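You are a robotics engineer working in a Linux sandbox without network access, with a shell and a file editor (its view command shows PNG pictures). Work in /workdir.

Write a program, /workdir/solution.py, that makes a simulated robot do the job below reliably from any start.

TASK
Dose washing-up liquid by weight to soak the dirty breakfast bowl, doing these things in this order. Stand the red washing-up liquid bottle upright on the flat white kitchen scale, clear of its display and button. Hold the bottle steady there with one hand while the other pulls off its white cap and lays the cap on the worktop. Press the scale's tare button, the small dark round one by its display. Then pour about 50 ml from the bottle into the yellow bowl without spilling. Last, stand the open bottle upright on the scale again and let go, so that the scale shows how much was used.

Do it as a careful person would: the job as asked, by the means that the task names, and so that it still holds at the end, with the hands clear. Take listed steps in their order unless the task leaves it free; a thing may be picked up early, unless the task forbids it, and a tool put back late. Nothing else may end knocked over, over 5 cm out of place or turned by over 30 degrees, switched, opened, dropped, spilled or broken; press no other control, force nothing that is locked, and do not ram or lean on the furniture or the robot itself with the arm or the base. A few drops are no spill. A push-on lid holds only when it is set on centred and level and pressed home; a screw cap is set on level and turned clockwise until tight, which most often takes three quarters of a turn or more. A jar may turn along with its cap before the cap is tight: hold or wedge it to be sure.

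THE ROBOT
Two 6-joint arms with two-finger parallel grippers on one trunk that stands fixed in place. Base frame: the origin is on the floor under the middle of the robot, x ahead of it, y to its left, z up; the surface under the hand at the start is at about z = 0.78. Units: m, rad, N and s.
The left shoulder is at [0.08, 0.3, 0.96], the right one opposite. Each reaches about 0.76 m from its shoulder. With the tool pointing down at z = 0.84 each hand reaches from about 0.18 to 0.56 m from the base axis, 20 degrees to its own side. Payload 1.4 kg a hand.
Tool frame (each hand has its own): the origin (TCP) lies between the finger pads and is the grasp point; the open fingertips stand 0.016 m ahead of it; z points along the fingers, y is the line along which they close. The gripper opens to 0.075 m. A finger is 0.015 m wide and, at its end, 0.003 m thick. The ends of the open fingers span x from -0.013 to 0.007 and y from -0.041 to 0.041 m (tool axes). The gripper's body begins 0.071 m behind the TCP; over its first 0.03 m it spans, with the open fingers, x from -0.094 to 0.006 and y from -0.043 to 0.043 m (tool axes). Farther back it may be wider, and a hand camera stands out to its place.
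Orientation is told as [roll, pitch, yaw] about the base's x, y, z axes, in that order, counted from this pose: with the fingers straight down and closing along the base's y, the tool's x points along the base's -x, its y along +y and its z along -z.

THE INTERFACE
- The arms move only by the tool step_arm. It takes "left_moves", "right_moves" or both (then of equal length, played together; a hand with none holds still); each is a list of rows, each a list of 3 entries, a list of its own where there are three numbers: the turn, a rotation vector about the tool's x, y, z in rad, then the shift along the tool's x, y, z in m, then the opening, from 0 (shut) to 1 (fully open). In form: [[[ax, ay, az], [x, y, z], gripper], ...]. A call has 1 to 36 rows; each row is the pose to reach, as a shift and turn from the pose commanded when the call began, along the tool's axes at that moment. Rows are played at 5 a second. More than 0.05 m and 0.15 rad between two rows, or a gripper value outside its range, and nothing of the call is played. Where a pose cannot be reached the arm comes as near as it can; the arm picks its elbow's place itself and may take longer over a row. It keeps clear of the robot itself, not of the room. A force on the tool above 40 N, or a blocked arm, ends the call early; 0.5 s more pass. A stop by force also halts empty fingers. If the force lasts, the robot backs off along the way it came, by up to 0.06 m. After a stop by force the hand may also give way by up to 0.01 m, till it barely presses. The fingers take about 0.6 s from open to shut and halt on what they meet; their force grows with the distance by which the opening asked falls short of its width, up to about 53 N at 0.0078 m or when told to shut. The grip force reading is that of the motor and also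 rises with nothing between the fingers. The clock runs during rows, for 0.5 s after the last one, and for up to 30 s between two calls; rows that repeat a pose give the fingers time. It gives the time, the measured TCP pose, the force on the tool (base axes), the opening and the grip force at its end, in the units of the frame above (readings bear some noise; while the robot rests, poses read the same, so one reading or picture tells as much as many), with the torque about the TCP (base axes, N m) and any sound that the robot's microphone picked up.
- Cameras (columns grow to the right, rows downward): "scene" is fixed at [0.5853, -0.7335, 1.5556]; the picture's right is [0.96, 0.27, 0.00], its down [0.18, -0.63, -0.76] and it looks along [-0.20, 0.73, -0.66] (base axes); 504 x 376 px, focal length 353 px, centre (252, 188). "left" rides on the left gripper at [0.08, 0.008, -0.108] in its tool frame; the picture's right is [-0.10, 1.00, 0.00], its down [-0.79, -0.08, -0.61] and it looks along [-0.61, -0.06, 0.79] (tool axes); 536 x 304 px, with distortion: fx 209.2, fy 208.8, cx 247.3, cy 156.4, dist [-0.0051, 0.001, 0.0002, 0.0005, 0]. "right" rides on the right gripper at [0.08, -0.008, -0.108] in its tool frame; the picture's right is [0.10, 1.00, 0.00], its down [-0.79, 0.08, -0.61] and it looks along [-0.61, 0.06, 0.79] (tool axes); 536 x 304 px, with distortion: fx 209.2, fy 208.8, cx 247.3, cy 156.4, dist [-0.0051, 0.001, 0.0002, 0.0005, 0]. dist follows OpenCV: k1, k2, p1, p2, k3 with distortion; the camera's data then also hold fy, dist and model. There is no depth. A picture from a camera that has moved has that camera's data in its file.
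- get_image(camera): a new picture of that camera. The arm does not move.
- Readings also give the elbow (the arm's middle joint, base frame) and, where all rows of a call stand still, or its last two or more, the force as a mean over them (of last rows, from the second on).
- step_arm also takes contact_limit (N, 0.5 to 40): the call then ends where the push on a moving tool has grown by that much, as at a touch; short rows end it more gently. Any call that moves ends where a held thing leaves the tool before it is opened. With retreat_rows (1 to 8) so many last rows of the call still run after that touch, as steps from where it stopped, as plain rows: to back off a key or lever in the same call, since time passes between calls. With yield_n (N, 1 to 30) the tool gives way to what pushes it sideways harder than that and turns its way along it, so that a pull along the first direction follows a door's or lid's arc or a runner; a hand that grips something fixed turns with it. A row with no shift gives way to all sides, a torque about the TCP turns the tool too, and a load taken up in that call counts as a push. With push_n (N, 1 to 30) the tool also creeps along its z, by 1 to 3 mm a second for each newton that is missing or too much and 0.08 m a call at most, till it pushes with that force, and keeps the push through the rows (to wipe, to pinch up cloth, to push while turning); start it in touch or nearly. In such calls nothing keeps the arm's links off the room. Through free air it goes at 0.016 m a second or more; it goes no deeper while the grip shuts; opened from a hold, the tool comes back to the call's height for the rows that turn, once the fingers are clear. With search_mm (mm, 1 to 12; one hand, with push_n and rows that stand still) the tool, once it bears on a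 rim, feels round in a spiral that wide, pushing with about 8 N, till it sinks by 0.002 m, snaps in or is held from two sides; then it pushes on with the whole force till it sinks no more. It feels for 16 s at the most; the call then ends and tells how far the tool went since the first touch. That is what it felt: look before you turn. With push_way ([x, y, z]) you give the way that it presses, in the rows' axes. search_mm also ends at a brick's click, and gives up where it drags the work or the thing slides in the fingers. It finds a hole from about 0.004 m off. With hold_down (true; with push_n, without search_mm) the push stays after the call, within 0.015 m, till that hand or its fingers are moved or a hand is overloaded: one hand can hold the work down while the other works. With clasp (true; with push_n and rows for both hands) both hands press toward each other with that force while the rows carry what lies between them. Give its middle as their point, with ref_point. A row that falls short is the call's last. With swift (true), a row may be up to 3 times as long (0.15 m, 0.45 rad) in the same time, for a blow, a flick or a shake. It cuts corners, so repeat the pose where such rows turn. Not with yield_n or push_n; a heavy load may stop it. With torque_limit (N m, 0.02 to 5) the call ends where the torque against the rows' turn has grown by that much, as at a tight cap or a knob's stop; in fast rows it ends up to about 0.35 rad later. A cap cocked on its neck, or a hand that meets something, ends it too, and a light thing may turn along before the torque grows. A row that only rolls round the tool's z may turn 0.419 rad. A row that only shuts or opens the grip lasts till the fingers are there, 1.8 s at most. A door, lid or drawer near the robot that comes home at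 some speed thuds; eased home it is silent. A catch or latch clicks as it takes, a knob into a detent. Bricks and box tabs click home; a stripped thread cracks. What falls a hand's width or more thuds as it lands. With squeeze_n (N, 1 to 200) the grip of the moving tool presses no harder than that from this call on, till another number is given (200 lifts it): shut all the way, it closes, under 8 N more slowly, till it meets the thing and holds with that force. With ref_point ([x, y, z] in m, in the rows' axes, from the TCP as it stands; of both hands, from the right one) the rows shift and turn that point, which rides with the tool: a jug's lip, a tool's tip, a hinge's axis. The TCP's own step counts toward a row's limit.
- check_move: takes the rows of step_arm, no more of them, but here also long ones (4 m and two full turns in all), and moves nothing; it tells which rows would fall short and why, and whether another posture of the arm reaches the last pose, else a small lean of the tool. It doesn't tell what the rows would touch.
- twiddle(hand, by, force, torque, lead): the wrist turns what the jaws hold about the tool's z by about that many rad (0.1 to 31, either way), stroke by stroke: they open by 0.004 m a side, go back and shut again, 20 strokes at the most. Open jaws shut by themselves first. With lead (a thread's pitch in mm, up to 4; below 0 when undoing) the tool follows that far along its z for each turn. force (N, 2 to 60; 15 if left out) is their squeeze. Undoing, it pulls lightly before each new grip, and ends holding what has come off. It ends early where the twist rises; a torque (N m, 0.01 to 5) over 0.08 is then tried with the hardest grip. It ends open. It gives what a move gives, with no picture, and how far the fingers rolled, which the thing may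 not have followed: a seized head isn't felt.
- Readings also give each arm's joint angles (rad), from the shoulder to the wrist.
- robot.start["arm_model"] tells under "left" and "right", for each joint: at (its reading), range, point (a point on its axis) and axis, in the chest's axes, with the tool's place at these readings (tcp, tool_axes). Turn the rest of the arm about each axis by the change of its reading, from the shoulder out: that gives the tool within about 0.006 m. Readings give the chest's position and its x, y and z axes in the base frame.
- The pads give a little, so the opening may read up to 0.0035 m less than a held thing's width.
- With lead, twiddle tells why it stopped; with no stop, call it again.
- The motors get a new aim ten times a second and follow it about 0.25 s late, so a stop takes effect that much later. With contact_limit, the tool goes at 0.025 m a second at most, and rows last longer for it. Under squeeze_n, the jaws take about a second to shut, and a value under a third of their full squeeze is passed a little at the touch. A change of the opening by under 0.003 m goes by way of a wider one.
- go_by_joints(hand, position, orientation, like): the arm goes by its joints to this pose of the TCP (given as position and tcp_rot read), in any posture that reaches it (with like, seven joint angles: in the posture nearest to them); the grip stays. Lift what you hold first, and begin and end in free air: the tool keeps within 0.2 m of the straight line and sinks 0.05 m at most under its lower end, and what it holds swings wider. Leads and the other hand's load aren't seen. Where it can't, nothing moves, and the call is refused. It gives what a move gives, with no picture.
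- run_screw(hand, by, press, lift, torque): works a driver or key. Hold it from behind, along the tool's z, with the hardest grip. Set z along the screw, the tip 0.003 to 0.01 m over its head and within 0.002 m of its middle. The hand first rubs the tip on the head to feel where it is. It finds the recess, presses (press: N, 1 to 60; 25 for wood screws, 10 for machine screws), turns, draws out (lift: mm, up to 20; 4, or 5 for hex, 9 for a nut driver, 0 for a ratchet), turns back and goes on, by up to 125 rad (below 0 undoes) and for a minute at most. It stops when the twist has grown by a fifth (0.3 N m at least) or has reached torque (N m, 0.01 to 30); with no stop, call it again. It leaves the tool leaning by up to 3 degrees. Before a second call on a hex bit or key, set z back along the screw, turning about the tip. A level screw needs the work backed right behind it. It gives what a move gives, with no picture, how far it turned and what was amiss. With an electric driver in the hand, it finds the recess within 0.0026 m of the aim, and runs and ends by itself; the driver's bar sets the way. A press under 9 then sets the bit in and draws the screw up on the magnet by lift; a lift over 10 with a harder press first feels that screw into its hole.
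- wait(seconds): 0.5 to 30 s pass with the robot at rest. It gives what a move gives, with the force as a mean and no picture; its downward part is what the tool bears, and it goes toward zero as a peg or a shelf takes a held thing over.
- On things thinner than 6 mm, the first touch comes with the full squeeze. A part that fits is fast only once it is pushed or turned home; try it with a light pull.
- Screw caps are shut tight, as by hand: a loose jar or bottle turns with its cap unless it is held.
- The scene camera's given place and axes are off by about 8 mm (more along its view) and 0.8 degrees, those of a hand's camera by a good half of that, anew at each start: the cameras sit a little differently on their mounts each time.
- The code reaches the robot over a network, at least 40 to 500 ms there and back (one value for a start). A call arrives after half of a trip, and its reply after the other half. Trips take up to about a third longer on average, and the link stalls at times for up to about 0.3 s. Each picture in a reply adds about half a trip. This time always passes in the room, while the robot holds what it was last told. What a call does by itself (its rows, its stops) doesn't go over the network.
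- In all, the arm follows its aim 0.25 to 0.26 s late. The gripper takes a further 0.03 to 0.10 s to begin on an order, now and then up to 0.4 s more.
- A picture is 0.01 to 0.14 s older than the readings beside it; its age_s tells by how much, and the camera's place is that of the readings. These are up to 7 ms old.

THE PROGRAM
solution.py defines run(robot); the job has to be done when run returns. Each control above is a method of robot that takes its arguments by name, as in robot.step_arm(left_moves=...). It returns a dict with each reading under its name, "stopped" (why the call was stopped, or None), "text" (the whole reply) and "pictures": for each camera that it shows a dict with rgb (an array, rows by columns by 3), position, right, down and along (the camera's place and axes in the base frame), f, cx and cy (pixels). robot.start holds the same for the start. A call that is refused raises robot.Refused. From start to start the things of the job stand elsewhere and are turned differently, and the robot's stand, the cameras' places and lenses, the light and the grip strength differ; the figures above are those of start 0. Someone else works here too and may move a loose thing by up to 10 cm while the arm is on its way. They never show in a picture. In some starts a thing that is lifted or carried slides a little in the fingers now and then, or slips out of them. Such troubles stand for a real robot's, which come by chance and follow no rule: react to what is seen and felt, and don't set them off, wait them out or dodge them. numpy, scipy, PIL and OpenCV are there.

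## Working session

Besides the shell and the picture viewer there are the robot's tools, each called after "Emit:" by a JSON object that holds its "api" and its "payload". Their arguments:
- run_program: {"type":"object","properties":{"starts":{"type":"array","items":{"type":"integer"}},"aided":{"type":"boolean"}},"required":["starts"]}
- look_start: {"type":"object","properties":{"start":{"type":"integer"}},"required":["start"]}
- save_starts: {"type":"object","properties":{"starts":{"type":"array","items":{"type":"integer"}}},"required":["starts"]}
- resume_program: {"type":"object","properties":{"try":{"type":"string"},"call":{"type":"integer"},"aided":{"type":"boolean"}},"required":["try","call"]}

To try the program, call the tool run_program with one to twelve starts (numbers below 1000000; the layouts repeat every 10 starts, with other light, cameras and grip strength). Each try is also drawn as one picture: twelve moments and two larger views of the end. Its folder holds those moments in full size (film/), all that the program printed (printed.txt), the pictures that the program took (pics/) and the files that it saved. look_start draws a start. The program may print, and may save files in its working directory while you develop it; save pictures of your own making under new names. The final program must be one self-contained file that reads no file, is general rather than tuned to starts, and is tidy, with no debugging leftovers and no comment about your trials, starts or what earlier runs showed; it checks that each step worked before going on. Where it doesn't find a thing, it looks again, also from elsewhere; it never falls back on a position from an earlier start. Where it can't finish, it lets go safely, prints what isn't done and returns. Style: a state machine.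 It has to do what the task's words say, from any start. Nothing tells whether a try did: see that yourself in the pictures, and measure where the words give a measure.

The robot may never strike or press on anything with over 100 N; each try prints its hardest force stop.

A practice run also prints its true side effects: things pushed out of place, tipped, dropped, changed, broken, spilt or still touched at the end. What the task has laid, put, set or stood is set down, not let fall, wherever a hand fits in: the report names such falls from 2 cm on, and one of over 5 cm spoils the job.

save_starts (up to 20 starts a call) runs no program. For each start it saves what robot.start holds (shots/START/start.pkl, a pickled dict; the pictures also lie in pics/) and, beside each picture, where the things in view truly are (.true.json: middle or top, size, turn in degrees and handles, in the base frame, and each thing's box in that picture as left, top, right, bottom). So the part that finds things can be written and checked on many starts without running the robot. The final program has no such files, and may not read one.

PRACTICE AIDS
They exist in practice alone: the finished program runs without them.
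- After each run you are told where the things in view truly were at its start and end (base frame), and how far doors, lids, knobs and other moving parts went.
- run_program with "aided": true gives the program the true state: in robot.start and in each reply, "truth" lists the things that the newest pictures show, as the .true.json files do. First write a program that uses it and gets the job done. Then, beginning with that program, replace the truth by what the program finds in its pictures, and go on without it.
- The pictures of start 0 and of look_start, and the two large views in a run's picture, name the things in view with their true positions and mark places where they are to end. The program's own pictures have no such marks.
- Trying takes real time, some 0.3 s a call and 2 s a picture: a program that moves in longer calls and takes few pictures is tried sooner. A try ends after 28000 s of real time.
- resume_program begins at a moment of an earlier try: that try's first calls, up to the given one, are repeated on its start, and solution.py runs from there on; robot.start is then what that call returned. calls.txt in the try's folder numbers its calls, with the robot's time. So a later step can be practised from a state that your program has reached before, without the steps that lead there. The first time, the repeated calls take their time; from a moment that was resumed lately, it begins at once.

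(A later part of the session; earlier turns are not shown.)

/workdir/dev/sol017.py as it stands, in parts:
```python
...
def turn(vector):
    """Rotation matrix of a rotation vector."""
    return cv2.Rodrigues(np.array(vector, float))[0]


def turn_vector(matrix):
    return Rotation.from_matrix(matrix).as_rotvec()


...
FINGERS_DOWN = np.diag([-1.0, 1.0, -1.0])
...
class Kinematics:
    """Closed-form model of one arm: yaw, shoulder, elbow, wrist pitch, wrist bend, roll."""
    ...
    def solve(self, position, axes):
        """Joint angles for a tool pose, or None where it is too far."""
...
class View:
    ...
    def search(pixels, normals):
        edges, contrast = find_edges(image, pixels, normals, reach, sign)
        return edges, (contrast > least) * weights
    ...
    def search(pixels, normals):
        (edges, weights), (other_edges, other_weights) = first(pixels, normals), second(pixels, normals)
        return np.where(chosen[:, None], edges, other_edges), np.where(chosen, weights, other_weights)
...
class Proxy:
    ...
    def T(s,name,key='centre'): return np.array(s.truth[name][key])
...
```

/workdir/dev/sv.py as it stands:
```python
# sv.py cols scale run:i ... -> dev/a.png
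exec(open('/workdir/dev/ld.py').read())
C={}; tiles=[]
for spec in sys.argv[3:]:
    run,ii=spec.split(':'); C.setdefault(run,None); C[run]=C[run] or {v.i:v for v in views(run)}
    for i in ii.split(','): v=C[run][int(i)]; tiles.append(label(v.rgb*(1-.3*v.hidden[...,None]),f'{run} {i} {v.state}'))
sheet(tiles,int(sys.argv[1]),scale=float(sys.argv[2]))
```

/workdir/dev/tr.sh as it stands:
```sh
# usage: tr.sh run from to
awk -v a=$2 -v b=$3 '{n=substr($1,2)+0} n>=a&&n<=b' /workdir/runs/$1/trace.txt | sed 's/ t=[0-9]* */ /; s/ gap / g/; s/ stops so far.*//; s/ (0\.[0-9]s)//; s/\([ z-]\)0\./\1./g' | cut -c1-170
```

```bash
cd /workdir && sh dev/tr.sh 017_start38 6 11; echo ...; sh dev/tr.sh 017_start38 52 70; echo ...;  sh dev/tr.sh 017_start38 98 107; echo ...;  sh dev/tr.sh 017_start38 138 147; echo ...; sh dev/tr.sh 017_start38 162 206
```

```text
#6 fit_mount 3.5 -4.1 -4.2 -5.9 .6 -3.5 
#6 == SURVEY | B .444 .301 .885 0d z.78
#7 find_bottle .447 .298 .876 lean -.4 -.8 q .8810 .9070
#7 find_bowl None 
#7 find_scale None q .4024 (1.7s)
#8 l 2r .241 .216 1.081 cmd -0 -1 -1 g74.9 | B .444 .301 .885 0d z.78 
#9 r 2r .240 -.217 1.080 cmd 1 1 -0 g74.9 | B .444 .301 .885 0d z.78 
#10 find_bowl .440 -.190 .828 
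#10 find_scale .640 -.024 .800 rot 0 0 0 q .8328 (1.6s)
#10 bottle .443 .301 .780 bowl .430 -.174 .848 pan .585 .080 .798 yaw 0 true bowl .436 -.174 .814 scale .590 .060 .789
#10 == FETCH | B .444 .301 .885 0d z.78
#11 l 8r .321 .370 1.032 cmd 1 0 -2 g74.9 | B .444 .301 .885 0d z.78 
...
#52 l 4r .593 .083 .890 cmd 1 -2 -4 g74.9 | B .596 .081 .903 0d z.798 
#53 l 1r .594 .083 .891 cmd 0 -1 -4 g64.3 | B .598 .081 .903 0d z.798 
#53 == UNCAP | B .598 .081 .903 0d z.798 C .598 .081 1.003 0d
#54 l 1r .594 .083 .891 cmd -4 1 -12 g64.3 | B .598 .081 .903 0d z.798 C .598 .081 1.003 0d 
#55 r 10r .531 -.045 1.049 cmd 5 -0 -1 g74.9 | B .598 .081 .903 0d z.798 C .598 .081 1.003 0d 
#56 r 1r .533 -.045 1.051 cmd 3 -0 -3 g53.8 | B .598 .081 .903 0d z.798 C .598 .081 1.003 0d 
#57 find_bottle .595 .085 .931 lean -3.4 1.1 q .7778 .7334 (1.7s)
#58 r 3r .560 -.011 1.042 cmd -1 3 -8 g53.8 | B .598 .081 .903 0d z.798 C .598 .081 1.003 0d 
#59 find_bottle .594 .084 .928 lean -4.6 1.2 q .7901 .6550 (1.8s)
#60 r 3r .558 .028 1.030 cmd -0 2 -9 g53.8 | B .598 .081 .903 0d z.798 C .598 .081 1.003 0d 
#61 find_bottle .594 .085 .928 lean -4.7 .9 q .8868 .5693 (1.8s)
#62 r 2r .570 .054 1.026 cmd 1 2 -6 g53.8 | B .598 .081 .903 0d z.798 C .598 .081 1.003 0d 
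#63 r 1r .572 .054 1.029 cmd 0 2 -5 g53.8 | B .598 .081 .903 0d z.798 C .598 .081 1.003 0d 
#64 find_bottle .596 .085 .926 lean -4.9 1.5 q .9045 .5852 (1.8s)
#65 r 4r .588 .087 1.029 cmd 0 3 -6 g53.8 | B .598 .081 .903 0d z.798 C .598 .081 1.003 0d 
#66 r 1r .589 .087 1.029 cmd -1 3 -7 g32.2 | B .598 .081 .903 0d z.798 C .597 .082 1.003 0d 
#67 SETBACK stopped in row 5 (right hand): the arm was blocked; the commanded pose is now the measured one
#67 l 1r .594 .084 .891 cmd 0 0 0 g64.3 | B .598 .081 .903 0d z.798 C .598 .082 1.003 0d EXC stopped in row 5 (right hand): the arm was blocked; the commanded pose is now
#67 r 5r .591 .086 1.030 cmd 0 0 0 g32.2 | B .598 .081 .903 0d z.798 C .598 .082 1.003 0d EXC stopped in row 5 (right hand): the arm was blocked; the commanded pose is no
#67 == RECOVER | B .598 .081 .903 0d z.798 C .598 .082 1.003 0d
#68 l 1r .594 .084 .891 cmd 0 0 0 g64.3 | B .598 .081 .903 0d z.798 C .598 .082 1.003 0d 
#69 l 1r .594 .084 .891 cmd -0 -0 0 g75.0 | B .598 .081 .903 0d z.798 C .598 .082 1.003 0d 
#70 l 8r .563 .161 .900 cmd -2 1 6 g75.0 | B .598 .081 .903 0d z.798 C .598 .082 1.003 0d 
...
#98 r 3r .559 .029 1.030 cmd -1 2 -11 g54.1 | B .599 .081 .903 0d z.798 C .599 .081 1.003 0d 
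#99 find_bottle .594 .085 .927 lean -4.6 .7 q .9057 .5756 (1.7s)
#100 r 2r .571 .053 1.026 cmd -1 2 -8 g54.1 | B .599 .081 .903 0d z.798 C .599 .081 1.003 0d 
#101 r 1r .572 .053 1.028 cmd -1 3 -7 g54.1 | B .599 .081 .903 0d z.798 C .599 .081 1.003 0d 
#102 find_bottle .596 .086 .927 lean -4.9 1.1 q .8662 .5112 (1.7s)
#103 r 4r .588 .088 1.029 cmd -1 3 -8 g54.1 | B .599 .081 .903 0d z.798 C .599 .081 1.003 0d 
#104 r 1r .589 .086 1.030 cmd -2 4 -9 g32.4 | B .598 .081 .903 0d z.798 C .598 .081 1.003 0d 
#105 l 1r .594 .083 .890 cmd -6 2 -19 g64.8 | B .598 .081 .903 0d z.798 C .598 .082 1.003 0d 
#105 r 5r .590 .086 1.034 cmd 4 6 53 g32.4 | B .598 .081 .903 0d z.798 C .598 .082 1.003 0d 
#106 SETBACK stopped in row 1 (right hand): the arm was blocked; the commanded pose is now the measured one
#106 l 1r .594 .082 .891 cmd 0 0 0 g64.8 | B .597 .081 .903 0d z.798 C .598 .081 1.003 0d EXC stopped in row 1 (right hand): the arm was blocked; the commanded pose is no
#106 r 1r .591 .084 1.030 cmd 0 0 0 g32.4 | B .597 .081 .903 0d z.798 C .598 .081 1.003 0d EXC stopped in row 1 (right hand): the arm was blocked; the commanded pose is n
#106 == RECOVER | B .597 .081 .903 0d z.798 C .598 .081 1.003 0d
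#107 l 1r .594 .083 .891 cmd -0 -0 0 g64.8 | B .597 .081 .903 0d z.798 C .598 .081 1.003 0d 
...
#138 r 2r .572 .053 1.024 cmd 1 3 -8 g54.0 | B .600 .081 .903 0d z.798 C .600 .080 1.003 0d 
#139 r 1r .573 .053 1.030 cmd 1 3 -8 g54.0 | B .600 .081 .903 0d z.798 C .600 .080 1.003 0d 
#140 find_bottle .598 .085 .926 lean -4.7 .8 q .8194 .5740 (1.9s)
#141 r 4r .591 .086 1.029 cmd -0 3 -9 g54.0 | B .600 .080 .903 0d z.798 C .600 .080 1.003 0d 
#142 r 1r .592 .086 1.029 cmd -2 3 -10 g32.3 | B .600 .080 .903 0d z.798 C .600 .081 1.003 0d 
#143 l 1r .595 .083 .891 cmd -7 2 -19 g65.0 | B .600 .080 .903 0d z.798 C .600 .081 1.003 0d 
#143 r 5r .593 .084 1.033 cmd 4 7 54 g32.3 | B .600 .080 .903 0d z.798 C .600 .081 1.003 0d 
#144 l 1r .597 .085 .891 cmd -11 2 -26 g65.0 | B .602 .083 .903 0d z.798 C .608 .089 1.055 8d heard: pop
#144 r 1r .599 .089 1.084 cmd -1 2 14 g33.6 | B .602 .083 .903 0d z.798 C .608 .089 1.055 8d heard: pop
#145 l 2r .597 .085 .892 cmd -5 -1 -12 g65.0 | B .601 .082 .903 0d z.798 C .598 .080 1.062 1d 
#145 r 2r .591 .084 1.089 cmd 1 2 -9 g32.8 | B .601 .082 .903 0d z.798 C .598 .080 1.062 1d 
#146 r 9r .547 -.003 1.099 cmd -1 -2 4 g32.8 | B .601 .082 .903 0d z.798 C .554 -.004 1.074 2d 
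#146 == LAY_CAP | B .601 .082 .903 0d z.798 C .554 -.004 1.074 2d
...
#162 l 14r .243 .214 1.078 cmd -1 1 2 g75.1 | B .601 .082 .903 0d z.798 
#162 == TARE | B .601 .082 .903 0d z.798
#163 r 1r .242 -.215 1.081 cmd -1 -0 -1 g0.0 | B .601 .082 .903 0d z.798 
#164 r 12r .520 -.078 .906 cmd 0 -2 -9 g0.0 | B .601 .082 .903 0d z.798 
#165 r 1r .519 -.078 .896 cmd 1 -4 -7 g0.0 | B .601 .082 .903 0d z.798 
#166 find_scale .630 -.015 .832 rot 0 0 5 q .7908
#166 fit_panel .637 -.013 .831 rot 1 -4 4 q 24 36
#167 r 8r .620 -.033 .866 cmd -1 2 -9 g0.0 | B .601 .082 .903 0d z.798 
#168 r 1r .618 -.026 .864 cmd -1 1 -8 g0.0 | B .601 .082 .903 0d z.798 
#169 find_scale .644 -.017 .819 rot 0 0 4 q .6817
#169 fit_panel .641 -.018 .820 rot 2 -5 4 q 24 33
#170 r 2r .632 -.023 .844 cmd 0 -2 -8 g0.0 | B .601 .082 .903 0d z.798 
#171 r 1r .633 -.025 .845 cmd 0 -3 -9 g0.0 | B .601 .082 .903 0d z.798 
#172 r 2r .633 -.025 .843 cmd 0 -4 -12 g0.0 | B .601 .082 .903 0d z.798 
#173 r 2r .633 -.025 .838 cmd -0 -4 -12 g0.0 | B .601 .082 .903 0d z.798 
#174 r 2r .633 -.025 .833 cmd -0 -4 -12 g0.0 | B .601 .082 .903 0d z.798 
#175 r 2r .636 -.024 .832 cmd -3 -4 -16 g0.0 | B .601 .082 .903 0d z.798 
#176 r 2r .637 -.023 .831 cmd -4 -5 -20 g0.0 | B .601 .082 .903 0d z.798 heard: click
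#177 r 2r .628 -.025 .850 cmd 5 -1 12 g0.0 | B .601 .082 .903 0d z.798 
#178 r 4r .601 -.043 .884 cmd 1 -2 5 g0.0 | B .601 .082 .903 0d z.798 
#179 find_scale .643 -.019 .824 rot 0 0 4 q .7065
#179 fit_panel .642 -.018 .824 rot 2 -4 4 q 24 36
#179 read_display -25 q .7400 -26 .7630 -15 .7650 -25
#180 r 3r .575 -.055 .898 cmd 1 -2 3 g0.0 | B .601 .082 .903 0d z.798 
#181 find_scale .637 -.016 .828 rot 0 0 4 q .7078
#181 fit_panel .642 -.016 .827 rot 2 -5 4 q 24 36
#181 read_display -15 q .7630 -26 .7910 -25 .7930 -15
#182 r 3r .608 -.040 .890 cmd -0 0 -8 g0.0 | B .601 .082 .903 0d z.798 
#183 r 1r .607 -.039 .878 cmd -0 2 -8 g0.0 | B .601 .082 .903 0d z.798 
#184 find_scale .640 -.014 .822 rot 0 0 4 q .6858
#184 fit_panel .639 -.016 .823 rot 2 -4 4 q 24 36
#184 read_display -15 q .7430 -26 .7670 -25 .7680 -15
#184 SETBACK the scale does not show zero
#184 == RECOVER | B .601 .082 .903 0d z.798 C .419 .055 .789 0d
#185 r 13r .244 -.214 1.083 cmd -3 -2 -3 g0.0 | B .601 .082 .903 0d z.798 C .419 .055 .789 0d 
#185 == SURVEY | B .601 .082 .903 0d z.798
#186 find_bottle .611 .076 .880 lean .7 -1.3 q .8987 .9977
#186 find_bowl None 
#186 find_scale None q .3528
#187 l 2r .242 .215 1.081 cmd -0 -0 -1 g75.1 | B .601 .082 .903 0d z.798 
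#188 r 2r .240 -.216 1.082 cmd 1 0 -2 g0.0 | B .601 .082 .903 0d z.798 
#189 find_bowl .433 -.177 .837 
#189 find_scale .633 -.018 .800 rot 0 0 0 q .6325
#189 bottle .596 .087 .798 bowl .428 -.168 .848 pan .578 .086 .798 yaw 0 true bowl .436 -.174 .814 scale .590 .060 .789
#189 == TARE | B .601 .082 .903 0d z.798
#190 r 11r .518 -.079 .906 cmd -1 -2 -9 g0.0 | B .601 .082 .903 0d z.798 
#191 r 1r .517 -.080 .896 cmd -0 -2 -8 g0.0 | B .601 .082 .903 0d z.798 
#192 find_scale .634 -.012 .832 rot 0 0 5 q .7782
#192 fit_panel .635 -.013 .832 rot 1 -4 4 q 24 36
#193 r 8r .616 -.030 .867 cmd 0 1 -9 g0.0 | B .601 .082 .903 0d z.798 
#194 find_scale .642 -.017 .820 rot 0 0 4 q .7062
#194 fit_panel .641 -.017 .821 rot 2 -5 4 q 24 36
#195 r 2r .633 -.024 .846 cmd -0 0 -9 g0.0 | B .601 .082 .903 0d z.798 
#196 r 2r .632 -.024 .839 cmd 1 0 -8 g0.0 | B .601 .082 .903 0d z.798 
#197 r 2r .632 -.025 .835 cmd 1 0 -9 g0.0 | B .601 .082 .903 0d z.798 
#198 r 2r .633 -.024 .833 cmd -0 -1 -12 g0.0 | B .601 .082 .903 0d z.798 
#199 r 2r .636 -.023 .832 cmd -3 -1 -16 g0.0 | B .601 .082 .903 0d z.798 
#200 r 1r .635 -.024 .832 cmd -9 -4 -19 g0.0 | B .601 .082 .903 0d z.798 heard: click
#201 r 2r .628 -.027 .849 cmd 5 2 14 g0.0 | B .601 .082 .903 0d z.798 
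#202 r 4r .600 -.040 .886 cmd 2 -1 7 g0.0 | B .601 .082 .903 0d z.798 
#203 r 1r .597 -.042 .880 cmd 2 -2 5 g0.0 | B .601 .082 .903 0d z.798 
#204 find_scale .639 -.018 .825 rot 0 0 4 q .7017
#204 fit_panel .641 -.018 .825 rot 2 -4 4 q 24 36
#204 read_display 0 q .8780 9 .8920 6 .9090 0
#205 r 3r .574 -.056 .896 cmd 2 -2 5 g0.0 | B .601 .082 .903 0d z.798 
#206 find_scale .637 -.017 .828 rot 0 0 4 q .7341
#206 fit_panel .641 -.016 .827 rot 2 -4 4 q 24 36
#206 read_display 0 q .8910 9 .9040 6 .9200 0
#206 == LIFT | B .601 .082 .903 0d z.798
```

```bash
cd /workdir && cat > dev/t50.py <<'E'
import pickle,glob,sys,re
for d in sorted(glob.glob('runs/%s_start*'%sys.argv[1])):
    t=open(d+'/trace.txt').read().splitlines()
    out=[];on=False
    for l in t:
        if '== UNCAP' in l: on=True; out.append('|')
        elif '==' in l: on=False
        elif on:
            m=re.search(r' r (\d+)r .* cmd (\S+) (\S+) (\S+) gap (\S+)',l)
            if m and float(m.group(5))<40: out.append(m.group(4)+('P' if 'pop' in l else '')+('X' if 'EXC' in l else ''))
    print(d[5:],' '.join(out))
E
python3 dev/t50.py 016; python3 dev/t50.py 017; python3 dev/sv.py 2 1.5 017_start38:179,184,204,7
```

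```text
016_start1 | -3P 34 41 42 48 49 22P -3 7
016_start20 | -5 28P -11 9
016_start22 | -4 46 21P -10 5
016_start23 | -6 36 15P -10 -4
016_start25 | -5 49 17P -8 7
016_start4 | -7 62 25P -7 6
016_start6 | -4 42 18P 0 3
016_start7 | -6 47 22P -5 4
016_start8 | -7 25P -10 7
016_start9 | -4 25P -13 7
017_start22 | -5P 33 14 -8 5
017_start31 | -3 27P 10 -7 9
017_start34 | -9 61 24P -4 7
017_start36 | -4 41 21P -1 3
017_start37 | -6 46 55 53P 13 -6 5
017_start38 | -7 0X | -9 53 0X | -10 54 14P -9 4
017_start39 | -7 50 16P -7 7
017_start4 | -6 35P -12 7
017_start40 | -5 50 60 24P -6 7
017_start43 | -1 40 20P -11 6
017_start8 | -6 50 30P -4 9
017_start9 | -6 28P -13 6
```

View /workdir/dev/a.png

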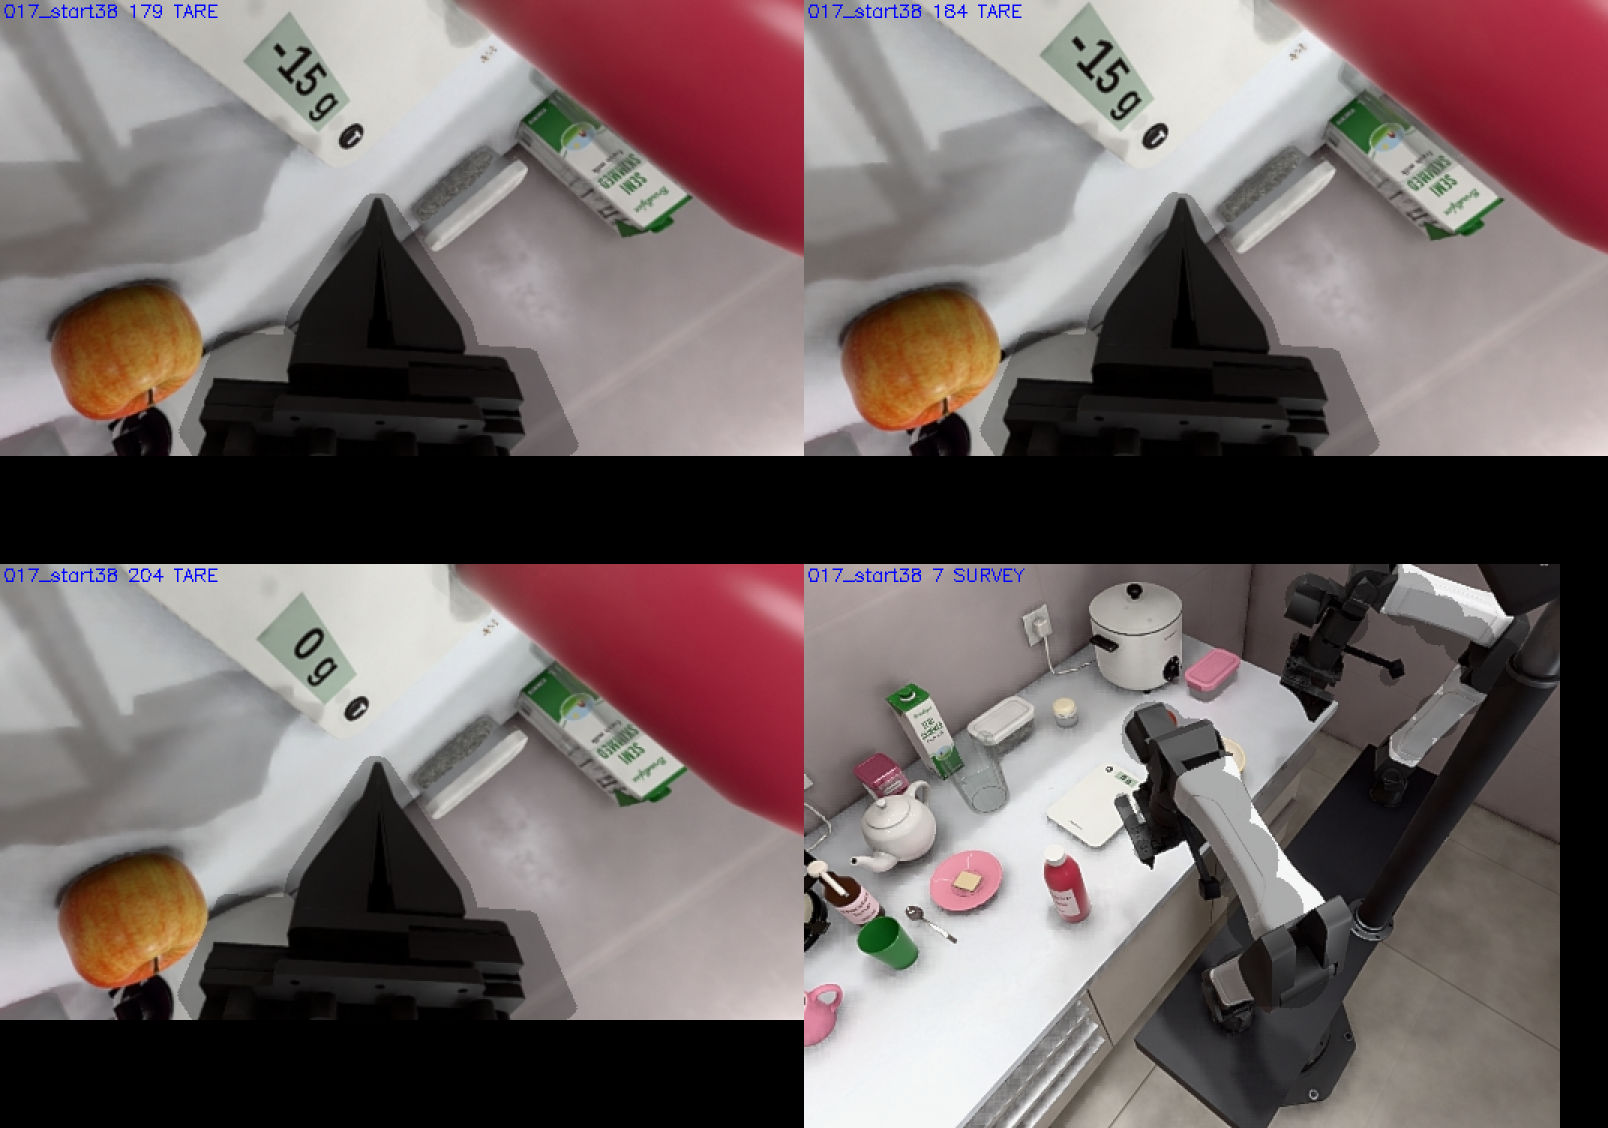

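```bash
cd /workdir && cat dev/wrap.py; sed -n 1,200p src/b_geom.py | sed -n 60,140p; grep -n "pop" runs/016_start1/trace.txt runs/017_start22/trace.txt runs/017_start37/trace.txt | cut -c1-220
```

```text
# ---- dev wrapper
import pickle, time
np.set_printoptions(precision=4,suppress=True,linewidth=200)
class Proxy:
    def __init__(s,r):
        s.r=r; s.start=r.start; s.Refused=r.Refused; s.log=[]; s.state={}; s.truth={}; s.n=0; s.note('start',{},r.start)
    def note(s,name,kw,rep):
        s.n+=1; s.state.update({k:v for k,v in rep.items() if k.startswith(('left_','right_','time_s'))}); tr=rep.get('truth')
        for o in ((tr['things'] if isinstance(tr,dict) else tr) if tr else []): s.truth[o['name']]=o
        d=dict(rep); d.update(n=s.n,call=name,kw=kw,state=dict(s.state),known=dict(s.truth)); s.log.append(d); return rep
    def __getattr__(s,name): return lambda **kw: s.note(name,kw,getattr(s.r,name)(**kw))
    def T(s,name,key='centre'): return np.array(s.truth[name][key])
_run=globals().get('main') or run
def run(robot):
    global P
    P=Proxy(robot)
    try: _run(P)
    finally: pickle.dump(P.log,open('log.pkl','wb'))

def bowl_spheres(rim):
    ring = rim - 0.02 * UP + (BOWL_RADIUS - 0.02) * heading(np.arange(0, 360, 30) * DEG)
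    return np.c_[np.vstack([ring, rim - 0.02 * UP]), np.full(13, 0.028)]


FULL_GAP = 0.075
FINGERTIP = np.array([0.005, 0.0, 0.016])
FINGER_SPHERES = np.array([(0, 0.002, 0.012, 0.004), (-0.008, 0.006, -0.02, 0.011), (-0.01, 0.014, -0.05, 0.015),
                           (-0.047, 0.013, -0.058, 0.016), (-0.083, 0.015, -0.066, 0.012)])
HAND_SPHERES = np.array([(-0.06, 0.032, -0.082, 0.013), (-0.06, -0.032, -0.082, 0.013), (-0.01, 0, -0.08, 0.018),
                         (-0.085, 0, -0.074, 0.011), (-0.075, 0, -0.09, 0.022), (-0.044, 0, -0.11, 0.035),
                         (-0.044, 0, -0.16, 0.04), (0.08, 0, -0.11, 0.02), (0.03, 0, -0.125, 0.012)])


class Kinematics:
    """Closed-form model of one arm: yaw, shoulder, elbow, wrist pitch, wrist bend, roll."""

    def __init__(self, model, chest):
        joints = [0, 1, 3, 4, 5, 6]
        reading, limits, axis = (np.array(model[key])[joints] for key in ("at", "range", "axis"))
        point = np.array(model["point"])[joints] + chest
        tcp, axes = np.array(model["tcp"]) + chest, np.array(model["tool_axes"]).T
        wrist = point[5] + axis[5] * ((point[4] - point[5]) @ axis[5])
        self.root = at_height(point[0], point[1][2])
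        self.links = np.linalg.norm(np.diff([self.root, *point[1:4], wrist], axis=0), axis=1)
        self.wrist_in_tool = axes.T @ (wrist - tcp)
        offset = np.r_[0, reading[1:4] - self.solve(tcp, axes)[1:4], np.pi / 2, 0]
        self.low, self.high = limits[:, 0] - offset, limits[:, 1] - offset
        self.low[0], self.high[0], self.low[2] = -2.5, 2.5, 0.2

    def solve(self, position, axes):
        """Joint angles for a tool pose, or None where it is too far."""
        reach, upper, fore, hand = self.links
        wrist = position + axes @ self.wrist_in_tool - self.root
        yaw = np.arctan2(wrist[1], wrist[0])
        local = turn([0, 0, -yaw]) @ axes
        pitch = (np.arctan2(local[0, 2], local[2, 2]) + 1) % (2 * np.pi) - 1
        bend = np.arcsin(np.clip(local[1, 2], -1, 1))
        rest = turn([bend, 0, 0]) @ turn([0, -pitch, 0]) @ local
        out, up = np.hypot(*wrist[:2]) - reach - hand * np.sin(pitch), wrist[2] - hand * np.cos(pitch)
        cosine = (out ** 2 + up ** 2 - upper ** 2 - fore ** 2) / (2 * upper * fore)
        if abs(cosine) > 1:
            return None
        elbow = np.arccos(cosine)
        shoulder = np.arctan2(out, up) - np.arctan2(fore * np.sin(elbow), upper + fore * cosine)
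        return np.array([yaw, shoulder, elbow, pitch - shoulder - elbow, bend, np.arctan2(rest[1, 0], rest[0, 0])])

    def chain(self, q):
        """Places of shoulder, elbow and both wrist joints, and the tool's pose."""
        angles = np.r_[np.pi / 2, np.cumsum(q[1:4])][:, None]
        steps = self.links[:, None] * (np.sin(angles) * heading(q[0]) + np.cos(angles) * UP)
        joints = self.root + np.cumsum(steps, axis=0)
        axes = turn([0, 0, q[0]]) @ turn([0, angles[3, 0], 0]) @ turn([-q[4], 0, 0]) @ turn([0, 0, q[5]])
        return joints, joints[3] - axes @ self.wrist_in_tool, axes

    def pose(self, q):
        return self.chain(q)[1:]

    def margin(self, q):
        """Angle left to the nearest joint limit."""
        return -1.0 if q is None else min((q - self.low).min(), (self.high - q).min())

    def spheres(self, q, gap):
        """The arm and its hand, with the fingers this far apart, as spheres."""
        joints, position, axes = self.chain(q)
        finger = FINGER_SPHERES + [0, gap / 2, 0, 0]
        hand = np.vstack([finger, finger * [1, -1, 1, 1], HAND_SPHERES])
        limbs = [a + (b - a) * t for a, b in (joints[:2], joints[1:3]) for t in (0.25, 0.5, 0.75, 1)]
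        motor = joints[3] + 0.07 * np.cross(unit(joints[3] - joints[2]), heading(q[0] + np.pi / 2))
        return np.vstack([np.c_[position + hand[:, :3] @ axes.T, hand[:, 3]], np.c_[limbs + [motor], np.full(9, 0.042)]])

    def preload(self, q, lift):
        """Angles to command so that the soft joints rest at q while lifting this many newtons."""
        stiffness = np.array([80.0, 80.0, 80.0, 10.0, 10.0, 10.0])
        lever = (np.array([self.pose(q + step)[0][2] for step in 1e-5 * np.eye(6)]) - self.pose(q)[0][2]) / 1e-5
        return np.clip(q + lever * lift / stiffness, self.low + 0.005, self.high - 0.005)

    def bearing(self, point):
        return np.arctan2(point[1] - self.root[1], point[0] - self.root[0])

runs/016_start1/trace.txt:79:#66 t=102    r 1r 0.554 -0.033 1.001 cmd 2 -0 -3 gap 33.1 | B 0.550 -0.034 0.903 0d z0.798 C 0.550 -0.034 1.003 0d heard: pop
runs/016_start1/trace.txt:90:#72 t=110    l 1r 0.551 -0.037 0.886 cmd -13 8 -43 gap 64.0 | B 0.548 -0.033 0.903 1d z0.798 C 0.555 -0.028 1.037 4d heard: pop
runs/016_start1/trace.txt:91:#72 t=110    r 2r 0.559 -0.027 1.036 cmd -1 3 22 gap 33.1 | B 0.548 -0.033 0.903 1d z0.798 C 0.555 -0.028 1.037 4d heard: pop
runs/017_start22/trace.txt:78:#64 t=86    r 1r 0.592 0.032 1.008 cmd 1 0 -5 gap 33.1 | B 0.595 0.030 0.903 0d z0.798 C 0.596 0.031 1.003 0d heard: pop
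runs/017_start37/trace.txt:86:#70 t=85    l 1r 0.604 0.016 0.878 cmd -11 3 -28 gap 64.1 | B 0.599 0.014 0.903 0d z0.798 C 0.599 0.014 1.007 2d heard: pop
runs/017_start37/trace.txt:87:#70 t=85    r 1r 0.602 0.014 1.007 cmd 6 6 53 gap 33.3 | B 0.599 0.014 0.903 0d z0.798 C 0.599 0.014 1.007 2d heard: pop
```

```bash
cd /workdir && python3 - <<'E'
import pickle
L=pickle.load(open('runs/017_start38/log.pkl','rb'))
print(type(L), L.keys() if isinstance(L,dict) else len(L))
log=L['log'] if isinstance(L,dict) else L
for i in (66,67,104,105,106,143):
    print(i, {k:v for k,v in log[i].items() if k.startswith('right_') and k not in ('right_elbow',)}, log[i].get('stopped'), log[i].get('time_s'))
print(log[67].keys())
print(log[67]['text'])
E
```

```text
<class 'list'> 309
66 {'right_position': [0.5894, 0.087, 1.0292], 'right_tcp_rot': [-0.315, -1.276, 1.44], 'right_contact_force': [-6.6, -4.0, 0.3], 'right_mean force': [-6.2, -4.2, -0.14], 'right_wrist_torque': [0.09, -0.14, 0.04], 'right_finger_gap': 0.0322, 'right_finger_force': 55.9, 'right_joint angles': [0.508, 0.777, 0.0, 1.061, 0.07, 0.993, -0.283]} None 82.1
67 {'right_position': [0.5906, 0.0857, 1.03], 'right_tcp_rot': [-0.321, -1.276, 1.445], 'right_contact_force': [-1.0, -0.6, 1.0], 'right_wrist_torque': [0.04, -0.07, 0.06], 'right_finger_gap': 0.0322, 'right_finger_force': 55.9, 'right_joint angles': [0.506, 0.775, 0.0, 1.061, 0.068, 0.993, -0.283]} stopped in row 5 (right hand): the arm was blocked; the commanded pose is now the measured one 84.2
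104 {'right_position': [0.5891, 0.0865, 1.0299], 'right_tcp_rot': [-0.302, -1.278, 1.43], 'right_contact_force': [-1.2, -0.7, 0.8], 'right_mean force': [-4.66, -3.71, -0.28], 'right_wrist_torque': [-0.01, 0.05, 0.05], 'right_finger_gap': 0.0324, 'right_finger_force': 55.6, 'right_joint angles': [0.506, 0.775, 0.0, 1.061, 0.072, 0.991, -0.279]} None 132.6
105 {'right_position': [0.5902, 0.0857, 1.0339], 'right_tcp_rot': [-0.335, -1.281, 1.457], 'right_contact_force': [11.3, 6.9, -1.9], 'right_wrist_torque': [-0.2, 0.11, -0.01], 'right_finger_gap': 0.0324, 'right_finger_force': 55.8, 'right_joint angles': [0.504, 0.77, 0.0, 1.059, 0.068, 0.991, -0.281]} None 134.3
106 {'right_position': [0.5913, 0.0838, 1.0305], 'right_tcp_rot': [-0.288, -1.277, 1.403], 'right_contact_force': [0.1, 0.3, -1.0], 'right_wrist_torque': [0.0, -0.07, 0.02], 'right_finger_gap': 0.0324, 'right_finger_force': 55.8, 'right_joint angles': [0.503, 0.773, 0.0, 1.059, 0.073, 0.995, -0.274]} stopped in row 1 (right hand): the arm was blocked; the commanded pose is now the measured one 135.6
143 {'right_position': [0.5933, 0.0839, 1.0328], 'right_tcp_rot': [-0.311, -1.284, 1.429], 'right_contact_force': [-4.7, -1.6, -7.0], 'right_wrist_torque': [0.07, -0.22, 0.0], 'right_finger_gap': 0.0323, 'right_finger_force': 56.0, 'right_joint angles': [0.499, 0.78, 0.0, 1.047, 0.072, 0.99, -0.274]} None 185.0
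dict_keys(['stopped', 'text', 'time_s', 'left_position', 'left_tcp_rot', 'left_contact_force', 'left_wrist_torque', 'left_finger_gap', 'left_finger_force', 'left_joint angles', 'left_elbow', 'right_position', 'right_tcp_rot', 'right_contact_force', 'right_wrist_torque', 'right_finger_gap', 'right_finger_force', 'right_joint angles', 'right_elbow', "left joints allow a turn about the tool's z of", "right joints allow a turn about the tool's z of", 'chest position', 'chest axes', 'stops so far', 'stopped in row 5 (right hand)', 'truth', 'pictures', 'n', 'call', 'kw', 'state', 'known'])
time_s: 84.2
left_position: [0.5939, 0.0835, 0.8913]
left_tcp_rot: [0.056, -1.326, -1.228]
left_contact_force: [0.5, -0.4, 0.3]
left_wrist_torque: [-0.02, 0.01, 0.01]
left_finger_gap: 0.0643
left_finger_force: 56.0
left_joint angles: [0.162, 0.78, 0.0, 1.63, -0.401, 0.607, -0.38]
left_elbow: [0.2618, 0.2661, 1.1483]
right_position: [0.5906, 0.0857, 1.03]
right_tcp_rot: [-0.321, -1.276, 1.445]
right_contact_force: [-1.0, -0.6, 1.0]
right_wrist_torque: [0.04, -0.07, 0.06]
right_finger_gap: 0.0322
right_finger_force: 55.9
right_joint angles: [0.506, 0.775, 0.0, 1.061, 0.068, 0.993, -0.283]
right_elbow: [0.2418, -0.202, 1.1502]
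left joints allow a turn about the tool's z of: [1.571, -2.443]
right joints allow a turn about the tool's z of: [2.269, -1.745]
chest position: [-0.0, -0.0001, 0.96]
chest axes: [[1.0, 0.0, 0.0], [0.0, 1.0, 0.0], [0.0, 0.0, 1.0]]
stops so far: 1
stopped in row 5 (right hand): the arm was blocked; the commanded pose is now the measured one
```

```bash
cd /workdir && cat > dev/t51.py <<'E'
import pickle,glob,sys,re,numpy as np
exec(''.join(open(f).read() for f in sorted(glob.glob('src/*.py'))))
np.set_printoptions(precision=3,suppress=True,linewidth=200)
def pose(st,side):
    return np.array(st[side+'_position']),Rotation.from_euler('xyz',st[side+'_tcp_rot']).as_matrix()@FINGERS_DOWN
for d in sorted(glob.glob('runs/01[67]_start*')):
    log=pickle.load(open(d+'/log.pkl','rb'))
    side='right'
    K=Kinematics(log[0]['arm_model'][side],np.array(log[0]['chest position']))
    cmd=pose(log[0],side)
    for i,e in enumerate(log):
        m=e['kw'].get(side+'_moves')
        if not m: continue
        r=m[-1]; cmd=(cmd[0]+cmd[1]@np.array(r[1]),cmd[1]@turn(r[0]))
        st=e['state'] if not e.get('stopped') else log[i-1]['state']
        p=pose(st,side)
        if 'left_moves' in e['kw'] and np.linalg.norm(cmd[0]-p[0])>0.04:
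            print(d[5:],i,'dp',cmd[0]-p[0],'rot',round(np.linalg.norm(turn_vector(p[1].T@cmd[1])),3),'dq',K.solve(*cmd)-K.solve(*p),'F',e['state']['right_contact_force'],'X' if e.get('stopped') else '')
        if e.get('stopped'): cmd=pose(e['state'],side)
E
python3 dev/t51.py
```

```text
016_start1 68 dp [0.005 0.007 0.041] rot 0.113 dq [-0.001 -0.031 -0.034 -0.067  0.049  0.038] F [-9.2, -2.2, -7.4] 
016_start1 69 dp [0.005 0.005 0.042] rot 0.169 dq [-0.    -0.049 -0.007 -0.082  0.04  -0.03 ] F [-2.4, -0.7, -4.0] 
016_start1 70 dp [0.003 0.009 0.048] rot 0.125 dq [-0.    -0.035 -0.043 -0.068  0.063  0.047] F [-12.1, -3.8, -7.6] 
016_start1 71 dp [0.006 0.007 0.049] rot 0.195 dq [ 0.003 -0.054 -0.017 -0.084  0.04  -0.04 ] F [-2.7, -0.1, -3.8] 
016_start22 62 dp [0.005 0.005 0.046] rot 0.138 dq [ 0.    -0.036 -0.023 -0.079  0.021  0.003] F [2.6, 0.8, -3.1] 
016_start25 60 dp [0.005 0.005 0.049] rot 0.143 dq [ 0.001 -0.037 -0.026 -0.078  0.018 -0.001] F [6.4, 1.4, -3.2] 
016_start4 61 dp [0.009 0.004 0.062] rot 0.17 dq [-0.001 -0.042 -0.022 -0.107 -0.001 -0.002] F [-7.1, -3.6, -6.2] 
016_start6 60 dp [0.006 0.008 0.042] rot 0.135 dq [ 0.002 -0.032 -0.025 -0.074  0.025 -0.001] F [-2.5, -0.7, -6.2] 
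016_start7 67 dp [0.006 0.006 0.047] rot 0.14 dq [ 0.002 -0.036 -0.025 -0.076  0.018 -0.   ] F [6.0, 2.0, -1.6] 
017_start34 67 dp [0.01  0.003 0.061] rot 0.171 dq [-0.003 -0.04  -0.024 -0.107 -0.    -0.001] F [-1.6, -0.2, -5.1] 
017_start36 90 dp [0.007 0.006 0.041] rot 0.133 dq [ 0.    -0.034 -0.022 -0.074  0.022 -0.   ] F [-0.8, -0.7, -3.6] 
017_start37 68 dp [0.006 0.007 0.046] rot 0.139 dq [ 0.002 -0.035 -0.024 -0.078  0.021  0.001] F [5.9, 1.6, -1.7] 
017_start37 69 dp [0.006 0.009 0.055] rot 0.146 dq [ 0.001 -0.036 -0.042 -0.085  0.034  0.036] F [-12.0, -5.1, -8.7] 
017_start37 70 dp [0.006 0.006 0.053] rot 0.175 dq [ 0.003 -0.046 -0.021 -0.083  0.021 -0.032] F [10.2, 2.7, -1.6] 
017_start38 67 dp [0.005 0.005 0.058] rot 0.166 dq [-0.    -0.039 -0.028 -0.097  0.013 -0.002] F [-1.0, -0.6, 1.0] X
017_start38 105 dp [0.004 0.006 0.053] rot 0.157 dq [ 0.001 -0.035 -0.026 -0.095  0.018  0.   ] F [11.3, 6.9, -1.9] 
017_start38 106 dp [0.004 0.006 0.064] rot 0.165 dq [-0.003 -0.036 -0.044 -0.107  0.025  0.052] F [0.1, 0.3, -1.0] X
017_start38 143 dp [0.004 0.007 0.054] rot 0.159 dq [ 0.003 -0.035 -0.026 -0.097  0.014  0.   ] F [-4.7, -1.6, -7.0] 
017_start39 64 dp [0.005 0.004 0.05 ] rot 0.145 dq [ 0.001 -0.036 -0.03  -0.077  0.016 -0.003] F [1.2, -0.2, -4.2] 
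017_start40 63 dp [0.005 0.005 0.05 ] rot 0.144 dq [ 0.002 -0.037 -0.026 -0.079  0.015 -0.003] F [12.8, 3.1, 0.5] 
017_start40 64 dp [0.006 0.006 0.06 ] rot 0.154 dq [-0.001 -0.036 -0.047 -0.089  0.026  0.037] F [-12.4, -3.7, -9.0] 
017_start43 66 dp [0.004 0.006 0.04 ] rot 0.129 dq [ 0.001 -0.036 -0.019 -0.07   0.031  0.   ] F [-9.1, -4.1, -8.0] 
017_start8 64 dp [0.003 0.006 0.05 ] rot 0.145 dq [ 0.003 -0.037 -0.024 -0.085  0.016  0.002] F [13.7, 6.7, 0.5] 
```

```bash
cd /workdir && sh dev/tr.sh 017_start37 143 155; echo ...; sh dev/tr.sh 017_start34 195 213;  echo ...; sh dev/tr.sh 017_start34 227 244; python3 dev/sv.py 2 1.5 017_start37:147,149,151,153
```

```text
#143 r 8r .459 -.390 .914 cmd 7 -3 12 g63.5 | B .459 -.391 .915 74d z.843 
#144 aligned_on_neck  q .4923 4 9
#144 find_bowl .482 -.301 .852 
#144 pool_volume .0 
#144 DIP 92.0
#145 r 8r .459 -.390 .917 cmd 7 -4 13 g63.5 | B .460 -.390 .917 76d z.849 
#146 aligned_on_neck  q .4607 4 9
#146 find_bowl .482 -.301 .852 
#146 pool_volume .0 
#146 DIP 94.0
#147 r 8r .459 -.390 .921 cmd 7 -3 13 g63.5 | B .459 -.391 .921 78d z.856 
#148 aligned_on_neck None q .4336 5 10
#150 aligned_on_neck None q .4293 5 10
#152 aligned_on_neck None q .4331 6 10
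#153 SETBACK the bowl cannot be seen under the bottle
#153 == RECOVER | B .459 -.391 .920 78d z.855 C .423 .010 .789 0d
#154 r 5r .458 -.381 .953 cmd 12 -5 23 g63.5 | B .457 -.380 .953 53d z.855 C .423 .010 .789 0d 
#155 l 16r .244 .213 1.082 cmd -3 2 -2 g0.0 | B .458 -.380 .954 53d z.855 C .423 .010 .789 0d 
...
#195 aligned_on_neck  q .6150 7 -10
#195 find_bowl .459 -.189 .846 
#195 pool_volume 47.3 q .0428 41 47.3000 1 69 148
#195 == PUT_BACK | B .460 -.281 .942 88d z.895
#196 r 6r .455 -.278 .964 cmd 9 -1 20 g63.5 | B .458 -.273 .964 52d z.867 
#197 l 15r .241 .214 1.084 cmd 0 2 -4 g0.2 | B .458 -.273 .964 52d z.868 
#198 r 12r .451 -.197 1.005 cmd 5 1 13 g63.5 | B .451 -.194 1.009 13d z.898 
#198 == PLACE | B .451 -.194 1.009 13d z.898
#199 bottle_sag -.003 
#199 find_scale .695 -.073 .800 rot 0 0 0 q .7723
#200 r 15r .644 .030 1.015 cmd 1 4 22 g63.5 | B .647 .029 1.013 13d z.902 
#201 bottle_sag .002 
#202 r 6r .638 .031 .941 cmd 4 3 16 g63.5 | B .642 .029 .938 12d z.828 
#203 r 1r .639 .031 .933 cmd 6 3 18 g63.5 | B .642 .031 .930 12d z.82 
#204 r 2r .640 .032 .928 cmd 5 2 16 g63.5 | B .643 .032 .926 12d z.815 
#205 r 2r .641 .032 .921 cmd 4 2 16 g63.5 | B .644 .033 .918 12d z.807 
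#206 r 2r .640 .031 .913 cmd 5 3 16 g63.5 | B .642 .032 .911 12d z.8 
#207 r 2r .640 .032 .909 cmd 5 3 14 g63.5 | B .643 .032 .907 12d z.796 
#208 r 2r .641 .033 .909 cmd 3 2 7 g63.5 | B .644 .033 .907 13d z.795 
#209 r 1r .641 .033 .909 cmd 0 -0 -0 g63.5 | B .644 .033 .907 13d z.795 
#210 r 1r .641 .033 .908 cmd 0 -1 0 g75.2 | B .672 .047 .903 0d z.798 
#211 r 8r .565 -.003 .914 cmd -2 0 9 g75.2 | B .672 .047 .903 0d z.798 
#212 r 16r .242 -.215 1.076 cmd -1 0 4 g75.2 | B .672 .047 .903 0d z.798 
#212 == SURVEY | B .672 .047 .903 0d z.798
#213 find_bottle .678 .036 .889 lean -1.2 1.1 q .5000 .6380
#213 find_bowl .441 -.171 .852 
#213 find_scale .693 -.073 .800 rot 0 0 0 q .6840
#213 bottle .673 .047 .798 bowl .441 -.176 .848 pan .638 .031 .798 yaw 0 true bowl .436 -.183 .814 scale .640 .010 .789
#213 == FETCH | B .672 .047 .903 0d z.798
...
#227 l 1r .675 .043 .910 cmd 1 -2 -6 g63.4 | B .672 .046 .903 0d z.798 
#228 bottle_sag .002 
#229 l 7r .675 .044 .960 cmd 6 -3 40 g63.4 | B .672 .046 .951 1d z.846 
#229 == PLACE | B .672 .046 .951 1d z.846
#230 bottle_sag .007 
#230 find_scale None q -0
#231 l 2r .644 .028 .959 cmd 3 -4 31 g63.4 | B .640 .031 .951 0d z.845 
#232 bottle_sag .005 
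#233 l 2r .640 .027 .953 cmd 3 -4 13 g63.4 | B .637 .030 .946 2d z.839 
#234 l 2r .639 .027 .932 cmd 5 -4 16 g63.4 | B .635 .030 .925 0d z.82 
#235 l 2r .638 .026 .929 cmd 6 -4 11 g63.4 | B .635 .029 .922 0d z.817 
#236 l 2r .638 .026 .920 cmd 6 -3 13 g63.4 | B .634 .028 .914 1d z.808 
#237 l 2r .638 .025 .915 cmd 6 -3 12 g63.4 | B .634 .028 .908 0d z.803 
#238 l 2r .638 .025 .910 cmd 6 -3 9 g63.4 | B .635 .028 .903 0d z.798 
#239 l 2r .640 .024 .910 cmd 4 -2 2 g63.4 | B .637 .027 .904 1d z.798 
#240 l 1r .640 .025 .910 cmd 0 -0 -0 g63.4 | B .637 .027 .904 1d z.798 
#241 l 1r .640 .025 .910 cmd 0 -0 -0 g75.0 | B .639 .027 .903 0d z.798 
#242 l 8r .573 .077 .919 cmd 1 1 6 g75.0 | B .636 .027 .903 0d z.798 
#243 l 15r .240 .212 1.075 cmd 1 4 6 g75.0 | B .636 .027 .903 0d z.798 
#243 == SURVEY | B .636 .027 .903 0d z.798
#244 find_bottle .645 .012 .887 lean -.7 .7 q .8354 1
#244 find_bowl .443 -.177 .851 
#244 find_scale None q .1886
#244 bottle .640 .024 .798 bowl .444 -.180 .848 pan .641 .027 .798 yaw 0 true bowl .436 -.183 .814 scale .640 .010 .789
#244 == WEIGH | B .636 .027 .903 0d z.798Traceback (most recent call last):
  File "/workdir/dev/sv.py", line 6, in <module>
    for i in ii.split(','): v=C[run][int(i)]; tiles.append(label(v.rgb*(1-.3*v.hidden[...,None]),f'{run} {i} {v.state}'))
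                              ~~~~~~^^^^^^^^
KeyError: 147
```

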